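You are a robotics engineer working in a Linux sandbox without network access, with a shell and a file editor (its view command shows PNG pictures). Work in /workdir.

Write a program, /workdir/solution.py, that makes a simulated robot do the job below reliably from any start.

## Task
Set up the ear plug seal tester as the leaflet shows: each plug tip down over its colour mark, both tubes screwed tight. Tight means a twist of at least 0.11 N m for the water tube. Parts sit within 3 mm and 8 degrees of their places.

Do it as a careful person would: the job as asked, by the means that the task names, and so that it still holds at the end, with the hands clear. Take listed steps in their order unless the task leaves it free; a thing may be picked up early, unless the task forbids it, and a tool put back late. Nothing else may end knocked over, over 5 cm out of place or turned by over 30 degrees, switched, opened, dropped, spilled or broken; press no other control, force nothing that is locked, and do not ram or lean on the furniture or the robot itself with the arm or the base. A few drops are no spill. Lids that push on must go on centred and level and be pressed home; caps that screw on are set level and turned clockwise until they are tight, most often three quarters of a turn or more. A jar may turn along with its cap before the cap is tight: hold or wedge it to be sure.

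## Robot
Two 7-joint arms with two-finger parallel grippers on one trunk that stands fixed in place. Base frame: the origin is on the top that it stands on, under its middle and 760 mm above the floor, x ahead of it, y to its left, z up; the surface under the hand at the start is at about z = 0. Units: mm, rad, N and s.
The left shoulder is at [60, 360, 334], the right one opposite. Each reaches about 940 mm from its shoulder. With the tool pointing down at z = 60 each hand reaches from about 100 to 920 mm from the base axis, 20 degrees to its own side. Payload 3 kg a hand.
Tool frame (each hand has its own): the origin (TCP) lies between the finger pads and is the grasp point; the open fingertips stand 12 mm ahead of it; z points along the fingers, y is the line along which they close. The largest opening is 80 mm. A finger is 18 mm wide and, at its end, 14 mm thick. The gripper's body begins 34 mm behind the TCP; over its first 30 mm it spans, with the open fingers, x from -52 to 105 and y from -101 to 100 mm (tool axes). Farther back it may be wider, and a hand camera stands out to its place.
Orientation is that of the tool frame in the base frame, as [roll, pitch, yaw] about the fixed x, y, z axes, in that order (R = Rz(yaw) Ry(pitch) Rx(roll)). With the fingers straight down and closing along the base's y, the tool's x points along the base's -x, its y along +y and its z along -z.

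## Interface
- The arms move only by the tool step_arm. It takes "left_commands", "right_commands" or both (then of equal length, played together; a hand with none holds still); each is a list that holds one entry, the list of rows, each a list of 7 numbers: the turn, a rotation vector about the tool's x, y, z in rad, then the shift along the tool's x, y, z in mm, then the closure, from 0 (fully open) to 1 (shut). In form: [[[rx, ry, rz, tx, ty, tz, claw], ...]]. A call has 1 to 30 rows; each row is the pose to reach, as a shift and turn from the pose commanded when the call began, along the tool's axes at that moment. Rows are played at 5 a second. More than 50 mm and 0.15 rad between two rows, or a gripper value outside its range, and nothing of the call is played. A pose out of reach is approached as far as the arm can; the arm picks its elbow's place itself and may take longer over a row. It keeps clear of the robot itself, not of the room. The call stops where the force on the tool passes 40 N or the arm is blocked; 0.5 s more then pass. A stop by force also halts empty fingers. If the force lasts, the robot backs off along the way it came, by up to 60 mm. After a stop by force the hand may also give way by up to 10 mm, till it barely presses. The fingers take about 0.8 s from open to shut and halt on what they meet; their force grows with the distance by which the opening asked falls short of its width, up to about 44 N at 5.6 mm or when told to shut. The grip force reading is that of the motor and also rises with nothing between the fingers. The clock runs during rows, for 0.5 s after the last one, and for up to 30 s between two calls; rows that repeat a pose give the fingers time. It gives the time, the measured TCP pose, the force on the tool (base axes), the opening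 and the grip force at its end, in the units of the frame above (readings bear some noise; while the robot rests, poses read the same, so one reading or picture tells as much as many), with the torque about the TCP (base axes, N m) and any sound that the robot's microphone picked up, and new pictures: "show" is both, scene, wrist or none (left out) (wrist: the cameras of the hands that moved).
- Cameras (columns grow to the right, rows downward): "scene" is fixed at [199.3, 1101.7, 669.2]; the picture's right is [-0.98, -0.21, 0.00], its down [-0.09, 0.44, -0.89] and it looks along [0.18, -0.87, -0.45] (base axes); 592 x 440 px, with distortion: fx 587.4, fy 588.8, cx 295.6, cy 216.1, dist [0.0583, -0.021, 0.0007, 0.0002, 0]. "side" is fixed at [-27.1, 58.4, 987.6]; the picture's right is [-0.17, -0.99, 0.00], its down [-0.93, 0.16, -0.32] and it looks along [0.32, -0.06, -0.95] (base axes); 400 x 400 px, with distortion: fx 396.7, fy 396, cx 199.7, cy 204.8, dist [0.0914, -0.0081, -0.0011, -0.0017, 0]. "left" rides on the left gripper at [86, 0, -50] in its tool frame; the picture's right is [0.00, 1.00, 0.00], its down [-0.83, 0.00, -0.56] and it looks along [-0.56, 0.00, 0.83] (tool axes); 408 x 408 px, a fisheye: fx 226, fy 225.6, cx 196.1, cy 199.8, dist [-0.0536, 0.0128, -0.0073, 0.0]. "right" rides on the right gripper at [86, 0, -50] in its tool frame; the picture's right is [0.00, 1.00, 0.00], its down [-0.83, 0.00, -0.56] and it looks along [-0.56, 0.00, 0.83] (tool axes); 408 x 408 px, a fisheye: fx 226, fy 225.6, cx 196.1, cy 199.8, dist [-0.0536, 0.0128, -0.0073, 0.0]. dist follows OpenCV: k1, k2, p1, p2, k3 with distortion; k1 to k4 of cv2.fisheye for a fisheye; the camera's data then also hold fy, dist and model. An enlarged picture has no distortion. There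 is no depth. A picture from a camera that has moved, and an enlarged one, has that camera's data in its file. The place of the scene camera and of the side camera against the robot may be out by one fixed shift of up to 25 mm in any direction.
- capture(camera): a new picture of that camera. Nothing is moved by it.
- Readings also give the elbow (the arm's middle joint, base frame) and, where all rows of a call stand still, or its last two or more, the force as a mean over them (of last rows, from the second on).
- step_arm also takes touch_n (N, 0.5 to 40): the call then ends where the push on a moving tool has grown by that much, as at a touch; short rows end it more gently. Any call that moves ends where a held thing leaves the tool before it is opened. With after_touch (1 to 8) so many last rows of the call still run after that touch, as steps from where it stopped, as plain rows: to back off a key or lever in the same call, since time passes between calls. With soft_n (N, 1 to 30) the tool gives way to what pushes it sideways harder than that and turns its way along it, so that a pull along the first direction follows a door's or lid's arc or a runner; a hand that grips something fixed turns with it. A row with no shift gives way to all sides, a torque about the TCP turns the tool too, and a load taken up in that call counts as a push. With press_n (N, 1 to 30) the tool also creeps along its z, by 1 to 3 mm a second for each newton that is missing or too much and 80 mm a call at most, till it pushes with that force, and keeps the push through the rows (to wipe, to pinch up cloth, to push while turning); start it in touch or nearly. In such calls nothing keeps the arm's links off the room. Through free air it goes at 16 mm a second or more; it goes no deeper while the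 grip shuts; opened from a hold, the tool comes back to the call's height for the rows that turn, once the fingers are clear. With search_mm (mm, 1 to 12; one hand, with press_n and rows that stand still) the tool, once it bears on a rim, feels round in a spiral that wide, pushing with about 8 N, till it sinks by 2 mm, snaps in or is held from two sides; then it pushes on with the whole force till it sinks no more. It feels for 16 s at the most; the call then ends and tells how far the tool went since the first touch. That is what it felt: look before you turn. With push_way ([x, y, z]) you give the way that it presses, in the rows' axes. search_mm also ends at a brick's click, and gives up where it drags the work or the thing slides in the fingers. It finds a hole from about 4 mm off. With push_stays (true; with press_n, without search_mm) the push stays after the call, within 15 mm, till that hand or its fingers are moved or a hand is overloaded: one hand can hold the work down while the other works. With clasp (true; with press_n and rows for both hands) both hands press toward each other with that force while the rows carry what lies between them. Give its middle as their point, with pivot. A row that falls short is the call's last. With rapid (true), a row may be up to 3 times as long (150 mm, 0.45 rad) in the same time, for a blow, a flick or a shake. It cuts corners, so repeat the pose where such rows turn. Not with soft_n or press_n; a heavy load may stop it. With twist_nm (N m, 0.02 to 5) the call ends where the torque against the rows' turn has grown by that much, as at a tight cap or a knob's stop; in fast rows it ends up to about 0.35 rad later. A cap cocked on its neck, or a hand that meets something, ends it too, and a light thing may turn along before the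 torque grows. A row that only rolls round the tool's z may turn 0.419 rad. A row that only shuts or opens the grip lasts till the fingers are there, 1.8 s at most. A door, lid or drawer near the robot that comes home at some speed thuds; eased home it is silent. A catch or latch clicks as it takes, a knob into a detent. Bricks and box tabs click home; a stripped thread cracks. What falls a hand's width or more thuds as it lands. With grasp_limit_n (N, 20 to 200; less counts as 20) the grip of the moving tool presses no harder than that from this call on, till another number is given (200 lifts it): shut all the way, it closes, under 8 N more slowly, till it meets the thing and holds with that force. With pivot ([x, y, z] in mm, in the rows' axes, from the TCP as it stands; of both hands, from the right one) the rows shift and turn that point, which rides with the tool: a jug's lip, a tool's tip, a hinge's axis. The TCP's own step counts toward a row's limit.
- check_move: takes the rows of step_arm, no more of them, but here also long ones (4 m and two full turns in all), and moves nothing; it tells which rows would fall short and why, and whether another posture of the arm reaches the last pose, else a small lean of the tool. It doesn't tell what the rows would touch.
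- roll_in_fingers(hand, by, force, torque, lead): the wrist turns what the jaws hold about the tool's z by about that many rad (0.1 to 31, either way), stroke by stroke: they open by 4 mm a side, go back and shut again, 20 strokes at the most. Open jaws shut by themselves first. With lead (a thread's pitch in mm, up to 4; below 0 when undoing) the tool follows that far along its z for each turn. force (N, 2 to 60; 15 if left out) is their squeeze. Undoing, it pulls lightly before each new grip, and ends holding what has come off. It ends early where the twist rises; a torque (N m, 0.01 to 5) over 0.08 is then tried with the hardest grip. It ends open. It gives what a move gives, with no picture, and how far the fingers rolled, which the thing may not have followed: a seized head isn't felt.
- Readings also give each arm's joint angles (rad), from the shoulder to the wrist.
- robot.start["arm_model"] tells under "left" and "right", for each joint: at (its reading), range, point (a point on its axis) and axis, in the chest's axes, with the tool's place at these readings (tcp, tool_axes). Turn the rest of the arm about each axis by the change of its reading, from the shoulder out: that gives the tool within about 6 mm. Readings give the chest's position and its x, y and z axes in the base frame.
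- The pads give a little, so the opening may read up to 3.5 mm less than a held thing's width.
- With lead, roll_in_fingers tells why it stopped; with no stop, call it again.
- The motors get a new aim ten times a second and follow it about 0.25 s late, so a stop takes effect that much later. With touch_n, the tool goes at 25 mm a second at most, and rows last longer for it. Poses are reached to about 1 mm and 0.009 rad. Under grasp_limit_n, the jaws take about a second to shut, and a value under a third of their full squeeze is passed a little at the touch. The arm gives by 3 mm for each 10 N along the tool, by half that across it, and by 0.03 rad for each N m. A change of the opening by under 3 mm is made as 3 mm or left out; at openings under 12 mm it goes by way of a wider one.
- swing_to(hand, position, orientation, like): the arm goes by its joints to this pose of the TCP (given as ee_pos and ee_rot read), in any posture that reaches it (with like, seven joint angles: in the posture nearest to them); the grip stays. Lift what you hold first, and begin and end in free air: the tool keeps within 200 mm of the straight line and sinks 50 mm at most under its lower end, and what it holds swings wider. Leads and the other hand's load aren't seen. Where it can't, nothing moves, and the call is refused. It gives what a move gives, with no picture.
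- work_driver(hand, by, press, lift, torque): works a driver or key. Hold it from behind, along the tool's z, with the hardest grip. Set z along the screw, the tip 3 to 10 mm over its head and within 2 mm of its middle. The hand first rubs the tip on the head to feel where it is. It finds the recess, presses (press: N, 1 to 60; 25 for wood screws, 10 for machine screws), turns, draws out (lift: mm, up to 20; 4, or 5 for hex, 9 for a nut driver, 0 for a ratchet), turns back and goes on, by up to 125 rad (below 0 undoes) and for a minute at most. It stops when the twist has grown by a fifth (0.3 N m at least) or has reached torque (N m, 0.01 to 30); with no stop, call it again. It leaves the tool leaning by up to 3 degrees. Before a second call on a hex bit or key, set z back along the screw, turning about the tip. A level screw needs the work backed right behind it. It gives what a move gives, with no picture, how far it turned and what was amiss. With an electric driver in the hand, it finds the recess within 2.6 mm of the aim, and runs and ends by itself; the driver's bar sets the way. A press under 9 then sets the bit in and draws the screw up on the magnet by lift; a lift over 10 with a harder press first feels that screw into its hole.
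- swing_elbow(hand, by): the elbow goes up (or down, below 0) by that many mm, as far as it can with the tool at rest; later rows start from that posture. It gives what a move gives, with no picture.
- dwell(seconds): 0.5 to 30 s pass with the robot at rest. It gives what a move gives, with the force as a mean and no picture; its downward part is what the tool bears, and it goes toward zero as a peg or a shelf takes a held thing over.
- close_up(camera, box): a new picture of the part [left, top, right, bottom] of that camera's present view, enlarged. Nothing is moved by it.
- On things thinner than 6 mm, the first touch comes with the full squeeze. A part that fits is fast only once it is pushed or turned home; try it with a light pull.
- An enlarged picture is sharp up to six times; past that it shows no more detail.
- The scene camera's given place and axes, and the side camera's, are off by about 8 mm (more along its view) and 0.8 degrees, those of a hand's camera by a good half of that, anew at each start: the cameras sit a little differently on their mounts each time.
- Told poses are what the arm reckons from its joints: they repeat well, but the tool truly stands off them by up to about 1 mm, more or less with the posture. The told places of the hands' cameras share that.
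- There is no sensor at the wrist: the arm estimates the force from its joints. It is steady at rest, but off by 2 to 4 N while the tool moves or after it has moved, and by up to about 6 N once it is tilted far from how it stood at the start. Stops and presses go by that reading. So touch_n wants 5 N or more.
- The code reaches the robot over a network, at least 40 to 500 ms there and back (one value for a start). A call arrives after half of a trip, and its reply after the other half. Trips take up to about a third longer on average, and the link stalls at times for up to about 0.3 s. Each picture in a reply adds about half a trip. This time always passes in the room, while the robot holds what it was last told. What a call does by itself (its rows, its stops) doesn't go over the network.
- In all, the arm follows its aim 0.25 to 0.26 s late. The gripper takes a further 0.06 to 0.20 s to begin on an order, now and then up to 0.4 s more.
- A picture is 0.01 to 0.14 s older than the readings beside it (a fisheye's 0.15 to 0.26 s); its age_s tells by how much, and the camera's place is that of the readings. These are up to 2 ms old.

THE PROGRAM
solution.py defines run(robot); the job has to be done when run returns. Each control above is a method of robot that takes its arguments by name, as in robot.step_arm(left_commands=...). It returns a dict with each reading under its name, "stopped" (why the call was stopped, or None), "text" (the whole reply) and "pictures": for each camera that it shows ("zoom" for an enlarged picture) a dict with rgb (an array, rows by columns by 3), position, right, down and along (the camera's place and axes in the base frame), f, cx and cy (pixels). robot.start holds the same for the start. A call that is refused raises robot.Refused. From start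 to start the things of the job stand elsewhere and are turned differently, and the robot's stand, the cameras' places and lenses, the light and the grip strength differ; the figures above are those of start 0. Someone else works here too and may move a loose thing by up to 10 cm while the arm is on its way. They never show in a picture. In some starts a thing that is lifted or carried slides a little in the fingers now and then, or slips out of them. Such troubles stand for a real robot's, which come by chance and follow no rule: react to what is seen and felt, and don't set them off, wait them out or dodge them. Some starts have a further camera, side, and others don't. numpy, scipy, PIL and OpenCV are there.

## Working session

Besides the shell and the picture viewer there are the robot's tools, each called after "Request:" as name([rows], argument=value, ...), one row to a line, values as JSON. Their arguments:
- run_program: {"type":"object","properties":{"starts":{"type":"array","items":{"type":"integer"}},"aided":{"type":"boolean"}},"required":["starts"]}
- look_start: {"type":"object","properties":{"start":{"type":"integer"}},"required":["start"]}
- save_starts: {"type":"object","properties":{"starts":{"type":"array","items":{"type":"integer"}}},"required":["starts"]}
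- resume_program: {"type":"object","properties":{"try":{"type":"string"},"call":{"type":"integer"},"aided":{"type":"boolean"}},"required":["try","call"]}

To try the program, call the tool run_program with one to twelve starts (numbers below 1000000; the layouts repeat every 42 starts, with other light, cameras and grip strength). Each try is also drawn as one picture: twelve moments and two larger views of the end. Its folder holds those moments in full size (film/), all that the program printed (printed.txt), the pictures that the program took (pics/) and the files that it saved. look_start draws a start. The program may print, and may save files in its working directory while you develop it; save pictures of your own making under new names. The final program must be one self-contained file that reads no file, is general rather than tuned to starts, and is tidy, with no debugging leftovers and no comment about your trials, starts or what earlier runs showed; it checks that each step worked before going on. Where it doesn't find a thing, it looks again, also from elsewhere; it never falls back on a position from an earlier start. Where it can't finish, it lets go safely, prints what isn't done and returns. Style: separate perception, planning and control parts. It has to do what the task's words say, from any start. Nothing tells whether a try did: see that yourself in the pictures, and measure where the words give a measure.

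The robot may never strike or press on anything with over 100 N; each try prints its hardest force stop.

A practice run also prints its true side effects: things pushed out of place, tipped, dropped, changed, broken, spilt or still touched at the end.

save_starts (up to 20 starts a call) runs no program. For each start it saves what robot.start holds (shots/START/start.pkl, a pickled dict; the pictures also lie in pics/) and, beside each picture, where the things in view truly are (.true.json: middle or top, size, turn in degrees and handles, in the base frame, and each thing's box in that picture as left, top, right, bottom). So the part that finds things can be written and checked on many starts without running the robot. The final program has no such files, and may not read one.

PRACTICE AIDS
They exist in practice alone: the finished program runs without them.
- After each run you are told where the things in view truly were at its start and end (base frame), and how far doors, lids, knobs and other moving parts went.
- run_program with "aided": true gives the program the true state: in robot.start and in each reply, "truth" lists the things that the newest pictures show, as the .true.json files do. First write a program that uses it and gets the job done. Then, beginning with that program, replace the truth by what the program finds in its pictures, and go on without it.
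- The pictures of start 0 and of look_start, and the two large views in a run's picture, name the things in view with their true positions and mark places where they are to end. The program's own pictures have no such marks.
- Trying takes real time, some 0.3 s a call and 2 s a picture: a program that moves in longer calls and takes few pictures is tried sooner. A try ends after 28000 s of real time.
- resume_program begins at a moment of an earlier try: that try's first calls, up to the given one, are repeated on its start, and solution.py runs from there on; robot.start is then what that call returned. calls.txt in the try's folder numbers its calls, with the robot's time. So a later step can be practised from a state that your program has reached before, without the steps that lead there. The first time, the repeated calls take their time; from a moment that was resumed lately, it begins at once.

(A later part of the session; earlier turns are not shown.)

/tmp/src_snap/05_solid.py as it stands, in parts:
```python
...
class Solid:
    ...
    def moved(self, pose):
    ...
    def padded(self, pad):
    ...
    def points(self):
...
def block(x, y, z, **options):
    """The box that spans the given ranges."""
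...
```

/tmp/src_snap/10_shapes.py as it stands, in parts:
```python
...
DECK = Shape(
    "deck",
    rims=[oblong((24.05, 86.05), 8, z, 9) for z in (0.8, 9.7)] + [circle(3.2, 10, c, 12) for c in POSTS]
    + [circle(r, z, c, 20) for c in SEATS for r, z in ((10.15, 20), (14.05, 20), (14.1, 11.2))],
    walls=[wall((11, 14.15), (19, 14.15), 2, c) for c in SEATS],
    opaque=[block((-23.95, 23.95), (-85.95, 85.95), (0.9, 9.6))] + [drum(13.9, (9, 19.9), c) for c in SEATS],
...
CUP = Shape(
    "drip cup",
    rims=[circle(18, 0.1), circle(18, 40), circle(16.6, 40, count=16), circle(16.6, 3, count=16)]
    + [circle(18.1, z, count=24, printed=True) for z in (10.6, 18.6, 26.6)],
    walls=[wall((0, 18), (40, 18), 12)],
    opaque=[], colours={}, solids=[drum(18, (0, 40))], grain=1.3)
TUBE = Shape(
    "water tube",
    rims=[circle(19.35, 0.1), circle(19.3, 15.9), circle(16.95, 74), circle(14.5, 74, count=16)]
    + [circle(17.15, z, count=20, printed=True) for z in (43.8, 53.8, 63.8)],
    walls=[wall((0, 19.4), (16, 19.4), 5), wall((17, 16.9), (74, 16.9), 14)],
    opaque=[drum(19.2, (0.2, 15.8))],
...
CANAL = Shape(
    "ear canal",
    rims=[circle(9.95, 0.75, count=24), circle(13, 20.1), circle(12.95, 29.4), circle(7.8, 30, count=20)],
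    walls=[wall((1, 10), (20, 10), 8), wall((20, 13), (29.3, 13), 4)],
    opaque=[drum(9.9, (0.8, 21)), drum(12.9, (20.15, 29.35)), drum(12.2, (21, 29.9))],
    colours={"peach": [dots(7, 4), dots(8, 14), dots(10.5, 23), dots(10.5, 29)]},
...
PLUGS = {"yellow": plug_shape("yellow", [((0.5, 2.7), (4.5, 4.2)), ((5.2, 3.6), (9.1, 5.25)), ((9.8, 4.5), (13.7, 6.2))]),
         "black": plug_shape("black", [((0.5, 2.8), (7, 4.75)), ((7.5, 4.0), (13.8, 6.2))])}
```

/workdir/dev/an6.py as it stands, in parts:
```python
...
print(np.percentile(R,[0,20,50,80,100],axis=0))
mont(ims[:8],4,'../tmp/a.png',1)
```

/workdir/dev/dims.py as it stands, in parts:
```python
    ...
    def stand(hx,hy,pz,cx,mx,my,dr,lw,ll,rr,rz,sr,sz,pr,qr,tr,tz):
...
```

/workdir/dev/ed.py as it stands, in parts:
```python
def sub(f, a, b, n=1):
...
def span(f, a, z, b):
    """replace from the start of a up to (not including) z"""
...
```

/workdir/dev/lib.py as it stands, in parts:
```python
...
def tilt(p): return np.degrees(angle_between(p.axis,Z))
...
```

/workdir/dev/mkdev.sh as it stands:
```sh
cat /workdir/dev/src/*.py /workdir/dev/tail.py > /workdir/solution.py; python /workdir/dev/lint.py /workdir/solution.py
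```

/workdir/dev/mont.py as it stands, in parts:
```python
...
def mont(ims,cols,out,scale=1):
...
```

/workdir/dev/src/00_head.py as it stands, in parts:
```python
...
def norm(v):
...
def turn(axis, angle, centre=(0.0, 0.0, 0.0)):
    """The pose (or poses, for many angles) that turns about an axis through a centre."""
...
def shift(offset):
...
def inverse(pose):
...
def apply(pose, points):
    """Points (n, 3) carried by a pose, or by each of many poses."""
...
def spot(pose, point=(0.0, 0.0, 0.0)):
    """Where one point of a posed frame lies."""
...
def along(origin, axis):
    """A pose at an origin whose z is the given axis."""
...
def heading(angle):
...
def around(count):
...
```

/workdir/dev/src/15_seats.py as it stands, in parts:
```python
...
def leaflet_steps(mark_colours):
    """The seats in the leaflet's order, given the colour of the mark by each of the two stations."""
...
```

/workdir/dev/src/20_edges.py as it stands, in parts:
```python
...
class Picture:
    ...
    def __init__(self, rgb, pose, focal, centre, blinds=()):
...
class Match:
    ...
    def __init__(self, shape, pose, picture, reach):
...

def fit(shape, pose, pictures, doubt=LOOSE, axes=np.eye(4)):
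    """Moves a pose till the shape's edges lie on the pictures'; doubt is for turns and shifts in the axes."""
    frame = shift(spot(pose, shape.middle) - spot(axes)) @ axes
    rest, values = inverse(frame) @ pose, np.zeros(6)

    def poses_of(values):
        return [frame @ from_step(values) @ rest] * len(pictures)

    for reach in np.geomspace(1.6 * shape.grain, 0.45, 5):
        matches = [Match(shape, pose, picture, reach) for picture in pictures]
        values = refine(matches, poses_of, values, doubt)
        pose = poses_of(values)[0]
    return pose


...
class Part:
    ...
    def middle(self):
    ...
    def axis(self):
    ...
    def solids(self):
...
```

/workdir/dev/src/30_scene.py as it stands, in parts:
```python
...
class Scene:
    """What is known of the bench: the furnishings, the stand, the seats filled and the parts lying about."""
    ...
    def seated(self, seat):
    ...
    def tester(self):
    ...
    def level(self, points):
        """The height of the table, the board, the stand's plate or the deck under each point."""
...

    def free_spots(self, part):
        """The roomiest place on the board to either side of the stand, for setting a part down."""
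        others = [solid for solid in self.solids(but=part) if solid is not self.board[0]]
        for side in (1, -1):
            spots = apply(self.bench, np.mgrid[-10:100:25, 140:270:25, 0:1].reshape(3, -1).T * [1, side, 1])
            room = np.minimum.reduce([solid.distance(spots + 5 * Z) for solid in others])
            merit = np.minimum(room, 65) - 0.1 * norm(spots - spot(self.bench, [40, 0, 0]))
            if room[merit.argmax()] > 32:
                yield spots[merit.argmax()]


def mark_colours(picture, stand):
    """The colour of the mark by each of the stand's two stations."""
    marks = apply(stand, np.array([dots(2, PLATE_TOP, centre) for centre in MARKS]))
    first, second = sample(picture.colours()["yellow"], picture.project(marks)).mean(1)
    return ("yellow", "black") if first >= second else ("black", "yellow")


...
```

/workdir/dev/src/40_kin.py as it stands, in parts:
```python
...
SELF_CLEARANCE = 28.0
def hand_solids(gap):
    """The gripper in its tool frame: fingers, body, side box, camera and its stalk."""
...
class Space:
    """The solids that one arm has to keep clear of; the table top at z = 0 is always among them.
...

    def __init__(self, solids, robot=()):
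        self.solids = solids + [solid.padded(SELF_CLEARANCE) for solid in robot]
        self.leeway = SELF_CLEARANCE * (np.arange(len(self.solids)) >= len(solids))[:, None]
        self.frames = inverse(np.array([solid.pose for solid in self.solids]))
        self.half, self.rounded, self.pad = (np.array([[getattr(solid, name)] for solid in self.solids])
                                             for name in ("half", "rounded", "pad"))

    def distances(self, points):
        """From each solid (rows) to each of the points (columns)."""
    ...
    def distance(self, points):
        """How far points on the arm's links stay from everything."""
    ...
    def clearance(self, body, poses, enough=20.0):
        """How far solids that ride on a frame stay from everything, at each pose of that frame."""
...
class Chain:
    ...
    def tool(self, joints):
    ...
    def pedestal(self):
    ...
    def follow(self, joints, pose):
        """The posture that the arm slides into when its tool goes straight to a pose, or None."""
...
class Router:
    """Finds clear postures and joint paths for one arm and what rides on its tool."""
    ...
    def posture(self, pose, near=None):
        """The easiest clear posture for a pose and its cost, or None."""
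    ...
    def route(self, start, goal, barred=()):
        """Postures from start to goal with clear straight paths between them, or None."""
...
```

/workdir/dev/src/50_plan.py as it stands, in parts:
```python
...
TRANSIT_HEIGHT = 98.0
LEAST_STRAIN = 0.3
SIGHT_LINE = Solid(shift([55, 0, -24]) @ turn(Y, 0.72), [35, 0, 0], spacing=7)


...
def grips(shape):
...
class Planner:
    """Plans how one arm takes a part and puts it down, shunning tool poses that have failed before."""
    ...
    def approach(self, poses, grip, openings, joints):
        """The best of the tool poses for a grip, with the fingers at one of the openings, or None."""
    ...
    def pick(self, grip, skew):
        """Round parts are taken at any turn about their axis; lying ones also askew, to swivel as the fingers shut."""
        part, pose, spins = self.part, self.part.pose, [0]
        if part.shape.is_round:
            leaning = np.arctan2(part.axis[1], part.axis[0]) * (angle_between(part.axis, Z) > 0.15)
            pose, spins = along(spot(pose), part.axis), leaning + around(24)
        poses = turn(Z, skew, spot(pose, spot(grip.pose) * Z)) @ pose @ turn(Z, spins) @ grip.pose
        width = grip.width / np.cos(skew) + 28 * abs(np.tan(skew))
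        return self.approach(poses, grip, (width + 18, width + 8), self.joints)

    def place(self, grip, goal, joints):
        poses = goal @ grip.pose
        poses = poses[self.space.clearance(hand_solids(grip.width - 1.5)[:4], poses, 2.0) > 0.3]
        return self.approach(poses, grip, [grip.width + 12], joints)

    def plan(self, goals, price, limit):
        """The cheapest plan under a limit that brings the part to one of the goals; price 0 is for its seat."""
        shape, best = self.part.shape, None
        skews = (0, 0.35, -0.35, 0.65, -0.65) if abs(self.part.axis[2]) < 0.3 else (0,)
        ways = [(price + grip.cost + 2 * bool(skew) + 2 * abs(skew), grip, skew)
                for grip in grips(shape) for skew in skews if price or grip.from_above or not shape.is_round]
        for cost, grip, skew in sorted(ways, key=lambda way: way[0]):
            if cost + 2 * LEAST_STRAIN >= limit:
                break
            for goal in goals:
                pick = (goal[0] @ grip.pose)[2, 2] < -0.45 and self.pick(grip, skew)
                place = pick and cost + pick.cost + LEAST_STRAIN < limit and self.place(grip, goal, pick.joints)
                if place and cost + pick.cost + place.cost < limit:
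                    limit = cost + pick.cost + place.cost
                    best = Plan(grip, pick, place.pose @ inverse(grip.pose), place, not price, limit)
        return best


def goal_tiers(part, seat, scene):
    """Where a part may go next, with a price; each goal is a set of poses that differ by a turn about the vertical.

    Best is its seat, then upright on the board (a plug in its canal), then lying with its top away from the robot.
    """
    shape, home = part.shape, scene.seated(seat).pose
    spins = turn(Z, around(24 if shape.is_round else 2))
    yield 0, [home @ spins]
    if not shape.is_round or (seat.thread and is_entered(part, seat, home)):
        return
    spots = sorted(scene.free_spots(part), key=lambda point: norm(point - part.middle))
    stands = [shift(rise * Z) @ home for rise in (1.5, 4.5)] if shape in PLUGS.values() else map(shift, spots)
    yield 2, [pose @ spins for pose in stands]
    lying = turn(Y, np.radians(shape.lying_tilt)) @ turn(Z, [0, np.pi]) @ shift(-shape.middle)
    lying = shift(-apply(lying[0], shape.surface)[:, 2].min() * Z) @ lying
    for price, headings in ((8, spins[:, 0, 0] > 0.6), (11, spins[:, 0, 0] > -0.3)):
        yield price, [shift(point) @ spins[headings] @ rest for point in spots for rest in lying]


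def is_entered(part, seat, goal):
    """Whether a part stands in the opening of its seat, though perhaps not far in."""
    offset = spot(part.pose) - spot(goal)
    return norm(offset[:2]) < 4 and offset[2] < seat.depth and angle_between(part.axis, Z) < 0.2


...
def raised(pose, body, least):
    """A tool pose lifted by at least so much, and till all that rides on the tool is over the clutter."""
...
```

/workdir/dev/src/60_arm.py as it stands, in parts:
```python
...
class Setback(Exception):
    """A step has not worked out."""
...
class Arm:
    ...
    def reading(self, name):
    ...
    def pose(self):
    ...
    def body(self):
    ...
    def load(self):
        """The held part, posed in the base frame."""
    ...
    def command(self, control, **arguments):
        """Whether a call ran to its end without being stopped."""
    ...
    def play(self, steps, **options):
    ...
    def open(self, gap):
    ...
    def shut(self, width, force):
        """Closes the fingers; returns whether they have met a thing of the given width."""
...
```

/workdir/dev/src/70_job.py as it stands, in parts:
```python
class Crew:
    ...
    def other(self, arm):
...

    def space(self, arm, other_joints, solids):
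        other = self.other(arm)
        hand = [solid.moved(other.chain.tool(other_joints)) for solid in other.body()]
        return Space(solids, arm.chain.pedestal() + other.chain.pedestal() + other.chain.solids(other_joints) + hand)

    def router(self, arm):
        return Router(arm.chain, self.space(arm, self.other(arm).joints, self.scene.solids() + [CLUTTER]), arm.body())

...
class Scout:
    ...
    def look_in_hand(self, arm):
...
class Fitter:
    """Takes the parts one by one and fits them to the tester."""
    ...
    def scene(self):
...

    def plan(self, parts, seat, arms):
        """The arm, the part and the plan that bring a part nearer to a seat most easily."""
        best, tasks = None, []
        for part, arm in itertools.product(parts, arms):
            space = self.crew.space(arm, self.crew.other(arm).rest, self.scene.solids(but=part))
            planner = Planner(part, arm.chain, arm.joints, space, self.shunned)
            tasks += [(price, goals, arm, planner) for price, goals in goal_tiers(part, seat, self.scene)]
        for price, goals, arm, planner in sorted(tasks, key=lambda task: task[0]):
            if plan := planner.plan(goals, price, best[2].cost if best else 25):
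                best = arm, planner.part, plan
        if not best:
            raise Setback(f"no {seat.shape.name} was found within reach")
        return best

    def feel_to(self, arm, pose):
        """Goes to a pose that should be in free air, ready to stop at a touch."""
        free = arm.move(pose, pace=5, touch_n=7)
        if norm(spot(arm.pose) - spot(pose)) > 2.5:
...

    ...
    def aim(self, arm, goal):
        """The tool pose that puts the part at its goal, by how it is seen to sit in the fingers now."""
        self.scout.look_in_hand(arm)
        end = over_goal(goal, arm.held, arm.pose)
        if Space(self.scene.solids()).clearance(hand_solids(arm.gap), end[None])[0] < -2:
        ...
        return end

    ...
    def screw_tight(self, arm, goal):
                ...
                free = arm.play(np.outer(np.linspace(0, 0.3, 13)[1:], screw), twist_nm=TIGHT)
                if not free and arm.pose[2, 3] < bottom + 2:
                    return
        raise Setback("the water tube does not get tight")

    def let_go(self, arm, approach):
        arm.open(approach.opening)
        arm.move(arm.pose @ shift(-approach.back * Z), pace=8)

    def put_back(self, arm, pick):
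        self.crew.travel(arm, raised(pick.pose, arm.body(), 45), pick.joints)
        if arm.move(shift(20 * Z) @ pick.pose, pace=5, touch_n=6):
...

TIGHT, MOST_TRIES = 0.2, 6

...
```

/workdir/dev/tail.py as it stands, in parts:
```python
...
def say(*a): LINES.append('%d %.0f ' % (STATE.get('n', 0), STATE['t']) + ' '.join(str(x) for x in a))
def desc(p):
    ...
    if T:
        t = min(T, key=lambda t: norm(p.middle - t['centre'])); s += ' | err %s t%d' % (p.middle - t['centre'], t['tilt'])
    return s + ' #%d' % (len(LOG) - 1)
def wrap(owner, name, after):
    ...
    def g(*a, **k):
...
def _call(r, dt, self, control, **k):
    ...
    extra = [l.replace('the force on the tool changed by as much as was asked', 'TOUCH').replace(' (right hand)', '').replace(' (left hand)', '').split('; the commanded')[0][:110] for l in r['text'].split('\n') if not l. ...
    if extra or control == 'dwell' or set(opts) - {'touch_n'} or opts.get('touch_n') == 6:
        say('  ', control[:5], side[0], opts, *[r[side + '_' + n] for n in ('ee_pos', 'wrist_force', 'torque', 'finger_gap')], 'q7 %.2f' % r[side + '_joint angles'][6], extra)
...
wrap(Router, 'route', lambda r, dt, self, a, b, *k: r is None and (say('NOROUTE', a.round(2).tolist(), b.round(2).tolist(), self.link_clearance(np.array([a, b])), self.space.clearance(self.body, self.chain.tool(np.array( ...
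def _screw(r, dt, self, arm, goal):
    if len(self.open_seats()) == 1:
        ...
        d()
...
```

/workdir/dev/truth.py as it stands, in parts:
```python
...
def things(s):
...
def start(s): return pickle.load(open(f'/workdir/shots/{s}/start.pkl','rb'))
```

```bash
cd /workdir/dev && export OMP_NUM_THREADS=1; python - <<'E'
from ed import *
span('30','    def free_spots','def mark_colours','''    def board_spots(self):
        """For each side of the stand: places on the board where a part might be set down, the handiest first."""
        grid = np.mgrid[-35:116:25, 140:300:25, 0:1].reshape(3, -1).T
        grid = grid[np.argsort(norm(grid - [50, 150, 0]))]
        return [apply(self.bench, grid * [1, side, 1]) for side in (1, -1)]


''')
span('50','def goal_tiers','def is_entered','''def upright_goals(part, scene):
    """The roomiest place to either side of the stand."""
    others = [solid for solid in scene.solids(but=part) if solid is not scene.board[0]]
    for spots in scene.board_spots():
        room = np.minimum.reduce([solid.distance(spots + 5 * Z) for solid in others])
        if room.max() > 32:
            yield shift(spots[np.minimum(room, 65).argmax()]) @ turn(Z, around(24))


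def lying_goals(part, scene, headings):
    """To either side of the stand, poses in which the part lies with room for the hand to stand it up."""
    shape, space, top = part.shape, Space(scene.solids(but=part)), part.shape.height / 2
    lying = turn(Y, np.radians(shape.lying_tilt)) @ turn(Z, [0, np.pi]) @ shift(-shape.middle)
    lying = shift(-apply(lying[0], shape.surface)[:, 2].min() * Z) @ lying
    room = [block((-top - 8, top + 135), (-48, 48), (5, 80), spacing=25),
            block((top - 5, top + 75), (-115, 115), (20, 80), spacing=25)]
    for spots in scene.board_spots():
        frames = shift(spots)[:, None] @ turn(Z, headings)
        free = space.clearance(room, frames.reshape(-1, 4, 4), 1.0).reshape(len(spots), -1) > 0
        best = free.sum(1).argmax()
        if free.any():
            yield from (frames[best, free[best]] @ rest for rest in lying)


def goal_tiers(part, seat, scene):
    """Where a part may go next, with a price; each goal is a set of poses that differ by a turn about the vertical.

    Best is its seat, then upright on the board (a plug in its canal), then lying with its top away from the robot.
    """
    shape, home = part.shape, scene.seated(seat).pose
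    homes = home @ turn(Z, around(24 if shape.is_round else 2))
    yield 0, [homes]
    if not shape.is_round or (seat.thread and is_entered(part, seat, home)):
        return
    if shape in PLUGS.values():
        yield UPRIGHT_PRICE, [shift(rise * Z) @ homes for rise in (1.5, 4.5)]
    else:
        yield UPRIGHT_PRICE, list(upright_goals(part, scene))
    yield LYING_PRICE, list(lying_goals(part, scene, np.linspace(-0.8, 0.8, 7)))
    yield LYING_PRICE + 3, list(lying_goals(part, scene, np.linspace(-1.8, 1.8, 15)))


''')
sub('50','LEAST_STRAIN = 0.3\n','LEAST_STRAIN = 0.3\nUPRIGHT_PRICE, LYING_PRICE = 2, 8\n')
sub('50','if abs(self.part.axis[2]) < 0.3 else (0,)','if abs(self.part.axis[2]) < 0.3 and price >= LYING_PRICE else (0,)')
sub('50','lying ones also askew, to swivel as the fingers shut.','one that is only to be laid down, also askew.')
sub('70','''        for part, arm in itertools.product(parts, arms):
            space = self.crew.space(arm, self.crew.other(arm).rest, self.scene.solids(but=part))
            planner = Planner(part, arm.chain, arm.joints, space, self.shunned)
            tasks += [(price, goals, arm, planner) for price, goals in goal_tiers(part, seat, self.scene)]
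''','''        for part in parts:
            tiers = list(goal_tiers(part, seat, self.scene))
            for arm in arms:
                space = self.crew.space(arm, self.crew.other(arm).rest, self.scene.solids(but=part))
                planner = Planner(part, arm.chain, arm.joints, space, self.shunned)
                tasks += [(price, goals, arm, planner) for price, goals in tiers]
''')
sub('70','''        self.scout.look_in_hand(arm)
        end = over''','''        if goal[2, 2] > 0.5:
            self.scout.look_in_hand(arm)
        end = over''')
sub('70','"""The tool pose that puts the part at its goal, by how it is seen to sit in the fingers now."""','"""The tool pose that puts the part at its goal; for an upright one, by how it is seen to sit in the fingers."""')
sub('70','''    def let_go(self, arm, approach):
''','''    def let_go(self, arm, approach):
        """Opens the fingers, at first only so far that a lying part comes to rest between them, and draws back."""
        if arm.held and arm.load().axis[2] < 0.5:
            arm.open(arm.gap + 4.5)
            arm.command("dwell", seconds=2.5)
''')
sub('70','''                if not free and arm.pose[2, 3] < bottom + 2:
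                    return
''','''                if not free and arm.pose[2, 3] < bottom + 2:
                    self.last_twist(arm)
                    return
''')
sub('70','''    def let_go(self''','''    def last_twist(self, arm):
        """Turns a little further and lets go; returns the twist that the tube bore, from the drop in torque."""
        arm.play(np.outer([1, 2, 3, 4, 5, 5, 5], [0, 0, 0.02, 0, 0, 0]))
        loaded = arm.reading("torque")[2]
        arm.open(44)
        return loaded - arm.reading("torque")[2]

    def let_go(self''')
sub('70','TIGHT, MOST_TRIES = 0.2, 6','TIGHT, MOST_TRIES = 0.2, 10')
span('tail.py','def _screw','_init = ','''def _screw(r, dt, self, arm):
    say('TWISTED', arm.side, '%.2f' % r); print('twist %.2f' % r)
wrap(Fitter, 'last_twist', _screw)
''')
sub('tail.py',"s += ' | err %s t%d' % (p.middle - t['centre'], t['tilt'])","s += ' | err %s t%d' % (p.middle - t['centre'], t['tilt']) + (' y%d' % t['yaw']) * (p.shape is TUBE)")
sub('tail.py',"extra or control == 'dwell' or","extra or")
E
sh mkdev.sh; cat t_az.py | head -20; cat truth.py
```

```text
from lib import *
from truth import *
st=start(0)
ch={h:Chain(st['arm_model'][h],shift(st['chest position'])) for h in('left','right')}
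park={h:Router(ch[h],Space(MAST),[]).posture(shift([300,sg*390,580])@DOWN)[0] for h,sg in(('left',1),('right',-1))}
def plan(p,seat,sc,ch,park):
    PL={h:Planner(p,ch[h],park[h],Space(sc.solids()+ch[h].pedestal()+ch[o].pedestal()+ch[o].solids(park[o])+[b.moved(ch[o].tool(park[o])) for b in hand_solids(80)]),[]) for h,o in(('left','right'),('right','left'))}
    best=None
    for price,goals in goal_tiers(p,seat,sc):
        for h in PL:
            pl=PL[h].plan(goals,price,best[0].cost if best else 25)
            if pl: best=(pl,h,price)
    return best
def one(arg):
    sh,xy,S,az=arg; sh={s.name:s for s in [CUP,CANAL,TUBE,DECK,*PLUGS.values()]}[sh]
    sc=Scene(shift(S)); R=turn(Z,az)@turn(Y,np.radians(sh.lying_tilt))@shift(-sh.middle); c=np.array([*xy,0.])
    p=Part(sh,shift(c+(sc.level(c)-apply(R,sh.surface)[:,2].min())*Z)@R); seats=leaflet_steps(['yellow','black']); i=[s.shape for s in seats].index(sh); sc.filled=seats[:i]; best=None
    best=plan(p,seats[i],sc,ch,park)
    return f'{best[1][0]}{best[2]}:{best[0].cost:.0f}' if best else '----'
if __name__=='__main__':
import json,glob,pickle
def things(s):
    out={}
    for f in glob.glob(f'/workdir/shots/{s}/pics/*.true.json'):
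        for t in json.load(open(f))['things']:
            out[(t['name'],tuple(t.get('centre',t.get('top',[]))))]=t
    return list(out.values())
def start(s): return pickle.load(open(f'/workdir/shots/{s}/start.pkl','rb'))
```

```bash
cd /workdir/dev && export OMP_NUM_THREADS=1; cat > t_plan.py <<'E'
from lib import *
from truth import *
from multiprocessing import Pool
SH={'drip cup':CUP,'model ear canal':CANAL,'test ear plug':PLUGS['yellow'],'tester deck':DECK,'water tube':TUBE}
def world(s):
    rng=np.random.default_rng(s); T=things(s)
    class R: pass
    R.start=start(s); F=Fitter(R); F.seats=leaflet_steps(['yellow','yellow'])
    lf=[t for t in T if t['name']=='tester leaflet'][0]['centre']; c=[297-50*(lf[0]<535),50*(lf[1]>160),9.]; sc=F.crew.scene=Scene(shift(c))
    for t in T:
        if t['name'] in SH:
            sh=SH[t['name']]; tl=np.radians(t['tilt'])
            R=turn(Z,np.radians(t['yaw']+90))@turn(Y,tl) if sh is DECK else turn(Z,rng.normal(0,.12)+(np.sign(t['centre'][1]-c[1])*np.pi/2 if abs(t['centre'][1]-c[1])>345 else np.pi*(t['centre'][0]<c[0])))@turn(Y,tl)
            if sh is DECK and (R[0,2]>0)!=(t['centre'][0]>c[0]): R=turn(Z,np.pi)@R
            P=shift(t['centre']-spot(R,sh.middle))@R; S=apply(P,sh.surface); low=(S[:,2]-sc.level(S)).min()
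            sc.loose.append(Part(sh,shift(max(0,-low)*Z)@P))
    for a in F.crew.arms: a.link.readings[a.side+'_joint angles']=a.rest
    return F
def routes(F,arm,p,pl):
    out='';arm.link.readings[arm.side+'_finger_gap']=pl.pick.opening
    q=arm.chain.follow(pl.pick.joints,raised(pl.pick.near,arm.body(),45))
    if q is None or F.crew.router(arm).route(arm.rest,q) is None: out+=' NOWAY1'
    arm.held=Part(p.shape,inverse(pl.grip.pose))
    a=arm.chain.follow(pl.pick.joints,raised(pl.pick.pose,arm.body(),12)); b=arm.chain.follow(pl.place.joints,raised(shift(25*Z)@pl.place.pose,arm.body(),25))
    if a is None or b is None or F.crew.router(arm).route(a,b) is None: out+=' NOWAY2'
    arm.held=None; return out
def job(s):
    F=world(s); sc=F.scene; out=[]
    for seat in F.seats:
        ps=[p for p in sc.loose if p.shape is seat.shape]; txt=''; t0=time.time(); hard=False
        for k in range(4 if ps else 0):
            try: arm,p,pl=F.plan(ps,seat,F.crew.arms)
            except Setback: txt+=f' {ps[0].middle.round()} NONE'; hard=True; sc.loose.remove(ps[0]); break
            sc.loose.remove(p); r=routes(F,arm,p,pl)
            txt+=(f' {p.middle.round()} t{tilt(p):.0f}' if not k else '')+f" {arm.side[0]}{'F' if pl.final else 'U' if pl.goal[2,2]>.5 else 'L'}{pl.cost:.1f}"+r
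            hard|=bool(r) or pl.cost>(6 if pl.final else 9 if pl.goal[2,2]>.5 else 14) or k>2
            if pl.final: break
            ps=[Part(p.shape,pl.goal)]; sc.loose+=ps
        if hard: out.append(f'{s} {seat.shape.name}{txt} {time.time()-t0:.0f}s')
        sc.filled.append(seat)
    return out
if __name__=='__main__':
    for o in Pool(2).imap(job,[int(a) for a in sys.argv[1:]] or range(42)):
        for l in o: print(l,flush=True)
    print('done')
E
timeout 570 python t_plan.py 2 11 10 33
```

```text
2 water tube [  77. -245.   18.] NONE 6s
11 drip cup [163.  64.  18.] t90 lL15.2 lU6.1 rF0.9 9s
done
```

```bash
cd /workdir/dev && export OMP_NUM_THREADS=1; python - <<'E'
from ed import *
sub('50','''        return self.approach(poses, grip, (width + 18, width + 8), self.joints)''','''        return self.approach(poses, grip, (width + 18, np.clip(80, width + 6, width + 8)), self.joints)''')
sub('50','[grip.width + 12], joints','[min(grip.width + 12, 80)], joints')
E
sh mkdev.sh; nohup python t_plan.py > ../tmp/plan.txt 2>&1 &
```

```text
(no output)
```

```bash
sleep 560; cat /workdir/tmp/plan.txt
```

```text
2 water tube [  77. -245.   18.] NONE 6s
3 ear canal [ 176. -294.   12.] t84 lL23.4 rL12.6 lU5.5 lF1.7 21s
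7 water tube [ 530. -102.   18.] NONE 5s
8 ear canal [ 473. -116.   12.] t84 lL14.2 rU5.6 lF1.7 8s
11 drip cup [163.  64.  18.] t90 lL15.2 lU6.1 rF0.9 7s
14 yellow plug [ 184. -290.    7.] NONE 4s
24 drip cup [158. 262.  18.] t90 rL17.0 lU7.1 rF1.5 19s
28 drip cup [282. 390.  18.] t90 lL14.4 rU5.3 lF1.0 14s
29 ear canal [ 466. -124.   12.] t84 rL18.7 lU5.9 rF1.7 17s
36 drip cup [168. 151.  18.] NONE 2s
37 drip cup [218. 389.  18.] NONE 7s
40 drip cup [160. 248.  18.] t90 rL14.0 rU5.4 lF1.0 9s
done
```

```bash
cd /workdir/dev && export OMP_NUM_THREADS=1; cat > t_top.py <<'E'
from t_plan import *
ims=[]
for s,c in ((2,(77,-245)),(3,(176,-294)),(7,(530,-102)),(14,(184,-290)),(36,(168,151)),(37,(218,389))):
    F=world(s); im=np.full((400,400,3),255,np.uint8)
    uv=lambda P:np.c_[200-(P[:,1]-c[1]),200-(P[:,0]-c[0])].astype(np.int32)
    for col,S in (((200,150,0),F.scene.board),((0,0,200),F.scene.room+F.crew.arms[0].chain.pedestal()+F.crew.arms[1].chain.pedestal()),((0,140,0),[x for p in F.scene.loose+F.scene.tester() for x in p.solids()])):
        for so in S: cv2.polylines(im,[cv2.convexHull(uv(so.points()))],True,col,1,cv2.LINE_AA)
    cv2.putText(im,str(s),(5,20),0,.7,(0,0,0)); ims.append(im)
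    st=start(s); best=None
    for n in ('side','scene'):
        if n not in st['pictures']: continue
        p=st['pictures'][n]; g=np.mgrid[0:400,0:400].astype(float); P=np.stack([c[0]+(200-g[0])/2,c[1]+(200-g[1])/2,0*g[0]+15],-1)-p['position']
        x,y,z=(P@np.array(p[k]) for k in('right','down','along')); x,y=x/z,y/z; r=x*x+y*y; d=1+p['dist'][0]*r+p['dist'][1]*r*r
        best=cv2.remap(p['rgb'][:,:,::-1].copy(),(p['cx']+p['f']*x*d).astype('f4'),(p['cy']+p['f']*y*d).astype('f4'),cv2.INTER_CUBIC); break
    ims.append(best)
mont(ims,4,'../tmp/a.png',1)
E
python t_top.py
```

```text
(no output)
```

View /workdir/tmp/a.png

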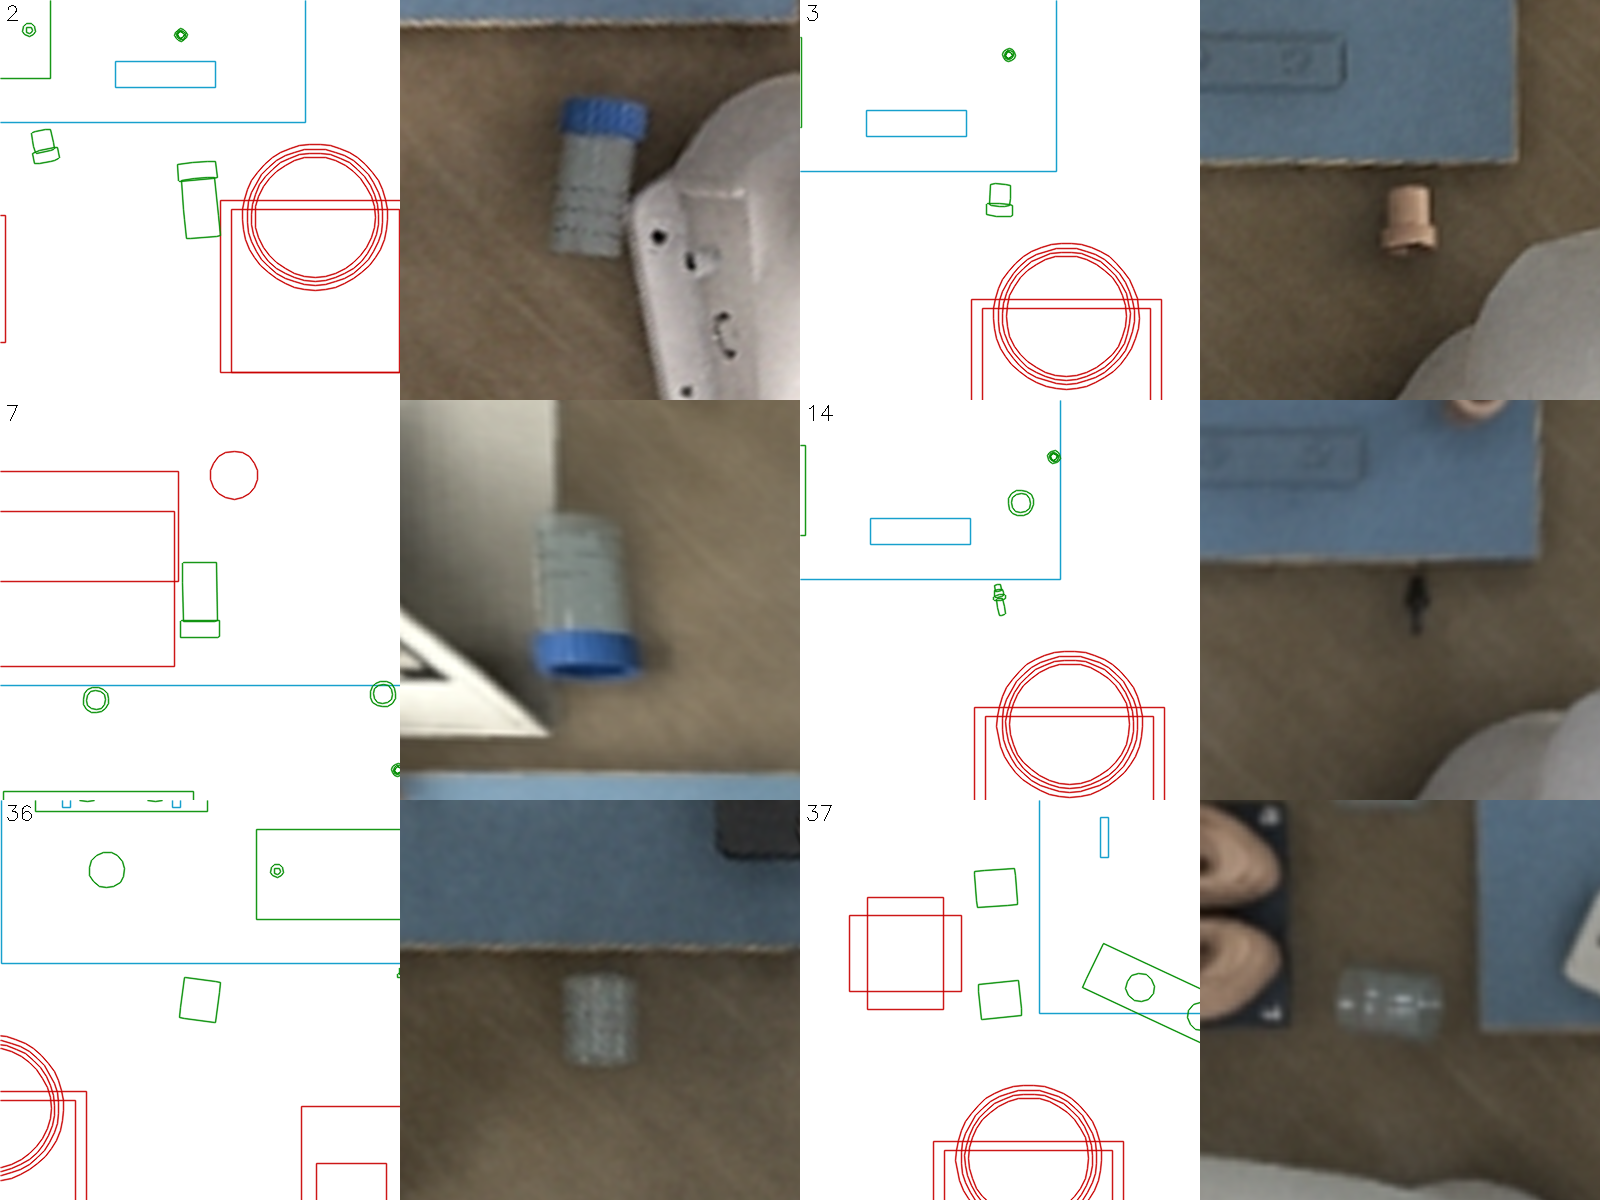

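```bash
cd /workdir/dev && export OMP_NUM_THREADS=1; cat > t_why.py <<'E'
from t_plan import *
def why(arg):
    s,c,head=arg; F=world(s); sc=F.scene; p=min(sc.loose,key=lambda p:norm(p.middle[:2]-c)); out=[]
    p.pose=turn(Z,np.radians(head)-np.arctan2(p.axis[1],p.axis[0]),p.middle)@p.pose
    k=[x.shape for x in F.seats].index(p.shape)+1; sc.filled=F.seats[:k]; sc.loose=[q for q in sc.loose if q.shape not in [x.shape for x in sc.filled]]
    out.append(f'{s} goals '+str([[len(g) for g in G] for _,G in goal_tiers(p,F.seats[k],sc)]))
    for arm in F.crew.arms:
        sp=F.crew.space(arm,F.crew.other(arm).rest,sc.solids()); R=[]
        for g in grips(p.shape):
            for sk in (0,.35,-.35,.65,-.65):
                pose=along(spot(p.pose),p.axis); spins=np.arctan2(p.axis[1],p.axis[0])+around(24)
                P=turn(Z,sk,spot(pose,spot(g.pose)*Z))@pose@turn(Z,spins)@g.pose; P=P[P[:,2,2]<-.45]; w=g.width/np.cos(sk)+28*abs(np.tan(sk))+6
                if len(P) and w<=80:
                    cl=np.minimum(sp.clearance(hand_solids(w),P),sp.clearance(hand_solids(w),shift(40*Z)@P)); R+=[(c_,g,sk,P_,w) for c_,P_ in zip(cl,P) if c_>-7.9]
        R.sort(key=lambda r:-r[0]); n=0
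        for c_,g,sk,P,w in R[:60]:
            po=Router(arm.chain,sp,[]).posture(P)
            if po is None and (c_,g)!=R[0][:2]: continue
            H=hand_solids(w); D=np.array([[min(so.distance(apply(Q,h.points())).min() for Q in(P,shift(40*Z)@P))-h.pad for so in sp.solids] for h in H]); i,j=np.unravel_index(D.argmin(),D.shape)
            out.append(f"  {arm.side[0]} cl {c_:.1f} w{g.width} at{spot(g.pose).round()} gc{g.cost:.1f} sk{sk} z{P[:3,2]} piece{i} vs {spot(sp.solids[j].pose).round()} strain {po and round(po[1],1)}"); n+=1
            if n>1: break
    return out
if __name__=='__main__':
  for o in Pool(2).imap(why,((2,(77,-245),-7),(3,(176,-294),180),(7,(530,-102),5),(14,(184,-290),180),(36,(168,151),180),(37,(218,389),82))): print('\n'.join(o))
E
sed -i 's/(2,(77,-245),-7)/(2,(77,-245),173)/' t_why.py; python t_why.py
```

```text
2 goals [[24], [24, 24], [1, 1, 7, 7], [4, 4, 11, 11]]
  l cl -4.6 w74.0 at[16.  0. 37.] gc4.5 sk0 z[-0.09 -0.86 -0.5 ] piece2 vs [  -9. -360.    8.] strain None
  l cl -5.0 w74.0 at[16.  0. 37.] gc4.5 sk0 z[-0.06 -0.7  -0.71] piece2 vs [  -9. -360.    8.] strain 4.8
  r cl -4.6 w74.0 at[16.  0. 37.] gc4.5 sk0 z[-0.09 -0.86 -0.5 ] piece2 vs [  -9. -360.    8.] strain None
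  r cl -5.0 w74.0 at[16.  0. 37.] gc4.5 sk0 z[-0.06 -0.7  -0.71] piece2 vs [  -9. -360.    8.] strain 2.5
3 goals [[24], [24, 24], [1, 1, 2, 2], [8, 8, 5, 5]]
  l cl 2.8 w20 at[-8.  0.  6.] gc3.6 sk0.35 z[-0.38 -0.14 -0.91] piece2 vs [325.   0.   4.] strain 0.1
  l cl 0.5 w20 at[-4.  0.  6.] gc3.4 sk0.35 z[-0.38 -0.14 -0.91] piece2 vs [325.   0.   4.] strain 0.1
  r cl 2.8 w20 at[-8.  0.  6.] gc3.6 sk0.35 z[-0.38 -0.14 -0.91] piece2 vs [325.   0.   4.] strain 4.1
  r cl 0.5 w20 at[-4.  0.  6.] gc3.4 sk0.35 z[-0.38 -0.14 -0.91] piece2 vs [325.   0.   4.] strain 3.9
7 goals [[24], [24, 24], [1, 1, 7, 7], [4, 4, 11, 11]]
  l cl -0.8 w38.8 at[-8.  0. -1.] gc4.2 sk0.65 z[ 0.04  0.37 -0.93] piece2 vs [541. 135. 133.] strain 0.0
  l cl -0.9 w38.8 at[ 8.  0. -1.] gc5.7 sk0.65 z[ 0.44  0.62 -0.65] piece0 vs [541. 135. 133.] strain 0.1
  r cl -0.8 w38.8 at[-8.  0. -1.] gc4.2 sk0.65 z[ 0.04  0.37 -0.93] piece2 vs [541. 135. 133.] strain 0.2
  r cl -0.9 w38.8 at[ 8.  0. -1.] gc5.7 sk0.65 z[ 0.44  0.62 -0.65] piece0 vs [541. 135. 133.] strain 3.5
14 goals [[24], [24, 24], [1, 1, 7, 7], [8, 8, 13, 13]]
  l cl 0.2 w6.2 at[-8.  0. 24.] gc4.5 sk0 z[-0.48 -0.   -0.87] piece6 vs [325.   0.   4.] strain 0.0
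  l cl -1.7 w6.2 at[-8.  0. 28.] gc4.5 sk0 z[-0.48 -0.   -0.87] piece5 vs [  60. -360.   35.] strain 0.0
  r cl 0.2 w6.2 at[-8.  0. 24.] gc4.5 sk0 z[-0.48 -0.   -0.87] piece6 vs [325.   0.   4.] strain 4.5
  r cl -1.7 w6.2 at[-8.  0. 28.] gc4.5 sk0 z[-0.48 -0.   -0.87] piece5 vs [  60. -360.   35.] strain 4.4
36 goals [[24], [24, 24], [], []]
  l cl 13.5 w36 at[-8.  0. 34.] gc3.1 sk0 z[-0. -0. -1.] piece4 vs [ 60. 360.  35.] strain 2.4
  l cl 13.5 w36 at[-8.  0. 34.] gc3.1 sk0.35 z[-0. -0. -1.] piece4 vs [-14. 360.  50.] strain 2.4
  r cl 13.5 w36 at[-8.  0. 34.] gc3.1 sk0 z[-0. -0. -1.] piece4 vs [ 60. 360. 334.] strain 0.0
  r cl 13.5 w36 at[-8.  0. 34.] gc3.1 sk-0.35 z[-0.  0. -1.] piece0 vs [325.   0.   4.] strain 0.0
37 goals [[24], [24, 24], [1, 1], [1, 1]]
  l cl 11.1 w36 at[ 8.  0. 34.] gc3.1 sk-0.65 z[-0. -0. -1.] piece1 vs [265. 484.  21.] strain 6.4
  l cl 10.0 w36 at[ 4.  0. 34.] gc3.0 sk-0.65 z[-0. -0. -1.] piece4 vs [265. 484.  21.] strain 6.3
  r cl 11.1 w36 at[ 8.  0. 34.] gc3.1 sk-0.65 z[-0. -0. -1.] piece1 vs [265. 484.  21.] strain None
  r cl 3.0 w36 at[-8.  0. 39.] gc3.4 sk-0.35 z[-0.23  0.12 -0.97] piece4 vs [ 60. 360.  35.] strain 1.7
```

```bash
cd /workdir/dev && export OMP_NUM_THREADS=1; python - <<'E'
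from ed import *
span('30','    def board_spots','def mark_colours','''    def flat_spots(self):
        """For each side of the stand: places clear of the board's edge, the handiest first."""
        grid = np.mgrid[-160:270:25, 65:320:25, 0:1].reshape(3, -1).T
        for side in (1, -1):
            spots = apply(self.bench, grid[np.argsort(norm(grid - [50, 150, 0]))] * [1, side, 1])
            spots[:, 2] = self.level(spots)
            yield spots[np.ptp(self.level(spots[:, None] + 40 * heading(around(8))), axis=1) < 1]


''')
sub('50','scene.board_spots()','scene.flat_spots()',2)
span('50','    others = [solid for solid in scene.solids(but=part)','def lying_goals','''    space = Space([solid for solid in scene.solids(but=part) if solid is not scene.board[0]])
    for spots in scene.flat_spots():
        spots = spots[spots[:, 0] > spot(scene.bench)[0] - 50]
        room = space.distances(spots + 5 * Z).min(0)
        if room.max() > 32:
            yield shift(spots[np.minimum(room, 60).argmax()]) @ turn(Z, around(24))


''')
span('50','def lying_goals','def goal_tiers','''def lying_goals(part, scene, headings, runway):
    """To either side of the stand, poses in which the part lies free; with a runway, for the hand to stand it up."""
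    shape, space, top = part.shape, Space(scene.solids(but=part)), part.shape.height / 2
    lying = turn(Y, np.radians(shape.lying_tilt)) @ turn(Z, [0, np.pi]) @ shift(-shape.middle)
    lying = shift(-apply(lying[0], shape.surface)[:, 2].min() * Z) @ lying
    room = [block((-top - 15, top + (135 if runway else 15)), (-48, 48), (5, 80), spacing=25)]
    room += [block((top - 5, top + 75), (-115, 115), (20, 80), spacing=25)] * runway
    for spots in scene.flat_spots():
        frames = shift(spots)[:, None] @ turn(Z, headings)
        free = space.clearance(room, frames.reshape(-1, 4, 4), 1.0).reshape(len(spots), -1) > 0
        best = np.minimum(free.mean(1), 0.7).argmax()
        if free.any():
            yield from (frames[best, free[best]] @ rest for rest in lying)


''')
span('50','        yield UPRIGHT_PRICE, list(upright','def is_entered','''        yield UPRIGHT_PRICE, upright_goals(part, scene)
    yield LYING_PRICE, lying_goals(part, scene, np.linspace(-0.8, 0.8, 7), runway=True)
    yield LYING_PRICE + 3, lying_goals(part, scene, np.linspace(-1.8, 1.8, 15), runway=True)
    yield LYING_PRICE + 9, lying_goals(part, scene, around(24), runway=False)


''')
sub('30','''            spots[:, 2] = self.level(spots)
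''','''            spots = spots[np.abs(spots[:, 1]) < 1.3 * spots[:, 0]]
            spots[:, 2] = self.level(spots)
''')
sub('30',"places clear of the board's edge, the","places clear of the board's edge and the arms' feet, the")
span('40','    def __init__(self, solids, robot','        self.frames','''    def __init__(self, solids, robot=(), leeway=SELF_CLEARANCE):
        self.solids = solids + [solid.padded(leeway) for solid in robot]
        self.leeway = leeway * (np.arange(len(self.solids)) >= len(solids))[:, None]
''')
span('70','    def space(self','    def router','''    def space(self, arm, other_joints, solids, **options):
        other = self.other(arm)
        hand = [solid.moved(other.chain.tool(other_joints)) for solid in other.body()]
        robot = arm.chain.pedestal() + other.chain.pedestal() + other.chain.solids(other_joints) + hand
        return Space(solids, robot, **options)

''')
span('70','    def plan(self','    def feel_to','''    def planner(self, arm, part, cramped):
        """A planner for one arm and part; a cramped one does with smaller safety margins."""
        solids = [solid.padded(-cramped * min(solid.pad, 3)) for solid in self.scene.solids(but=part)]
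        space = self.crew.space(arm, self.crew.other(arm).rest, solids, leeway=SELF_CLEARANCE - 12 * cramped)
        return Planner(part, arm.chain, arm.joints, space, self.shunned)

    def plan(self, parts, seat, arms):
        """The arm, the part and the plan that bring a part nearer to a seat most easily."""
        best, limit = None, 36
        for cramped in (False, True):
            planners = {(arm, part): self.planner(arm, part, cramped) for arm in arms for part in parts}
            tiers = [(price, goals, part) for part in parts for price, goals in goal_tiers(part, seat, self.scene)]
            for price, goals, part in sorted(tiers, key=lambda tier: tier[0]):
                goals = list(goals) if price < limit else []
                for arm in arms:
                    if plan := planners[arm, part].plan(goals, price, limit):
                        best, limit = (arm, part, plan), plan.cost
            if best:
                return best
        raise Setback(f"no {seat.shape.name} was found within reach")

''')
E
sh mkdev.sh; timeout 570 python t_plan.py 2 3 7 14 36 37 24 29
```

```text
2 ear canal [131. -89.  12.] t84 lL14.0 rU5.5 rF1.9 10s
2 water tube [  77. -245.   18.] t92 lL22.0 lU6.7 lF0.6 18s
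3 ear canal [ 176. -294.   12.] t84 lL23.4 rL12.4 rU5.4 rF1.7 32s
7 water tube [ 530. -102.   18.] NONE 20s
14 yellow plug [ 184. -290.    7.] t79 lL18.1 rU7.5 lF1.8 14s
36 drip cup [168. 151.  18.] t90 lL16.8 lL15.9 lL15.9 lL15.9 25s
37 drip cup [330. 393.  18.] t90 rL14.7 rU7.0 rF1.0 20s
37 drip cup [218. 389.  18.] t90 rL27.5 rL11.7 rU5.2 rF0.8 24s
24 drip cup [158. 262.  18.] t90 rL16.2 rU5.8 rF1.2 15s
29 ear canal [ 466. -124.   12.] t84 rL18.7 lU5.9 rF1.7 13s
done
```

```bash
cd /workdir/dev && export OMP_NUM_THREADS=1; cat > t_36.py <<'E'
from t_plan import *
F=world(36); sc=F.scene; seat=F.seats[1]; sc.filled=F.seats[:1]
sc.loose.remove([p for p in sc.loose if p.shape is CUP and tilt(p)<10][0])
im=np.full((620,1000,3),255,np.uint8); uv=lambda P:np.c_[500-P[:,1],620-P[:,0]].astype(np.int32)
def dr(S,col):
    for so in S: cv2.polylines(im,[cv2.convexHull(uv(so.points()))],True,col,1,cv2.LINE_AA)
dr(sc.board,(200,150,0)); dr(sc.room+F.crew.arms[0].chain.pedestal()+F.crew.arms[1].chain.pedestal(),(0,0,200)); dr([x for p in sc.loose+sc.tester() for x in p.solids()],(0,140,0))
p=[p for p in sc.loose if p.shape is CUP][0]
for price,G in list(goal_tiers(p,seat,sc))[1:]:
    for g in list(G)[::1 if price<5 else 2]: print(price,spot(g[0],CUP.middle).round(),np.degrees(np.arctan2(g[:,1,2],g[:,0,2])).round() if 5<price<15 else len(g))
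arm,p,pl=F.plan([p],seat,F.crew.arms); dr(Part(CUP,pl.goal).solids(),(255,0,255)); print(pl.goal[:3,2])
cv2.imwrite('../tmp/a.png',im)
E
python t_36.py
```

```text
2 [287. 165.  29.] 24
2 [ 337. -165.   29.] 24
11 [137. 140.  18.] [ 88. 103.]
11 [137. -90.  18.] [-103.]
17 [287. 165.  27.] 24
17 [ 337. -165.   27.] 24
[0.03 1.   0.  ]
```

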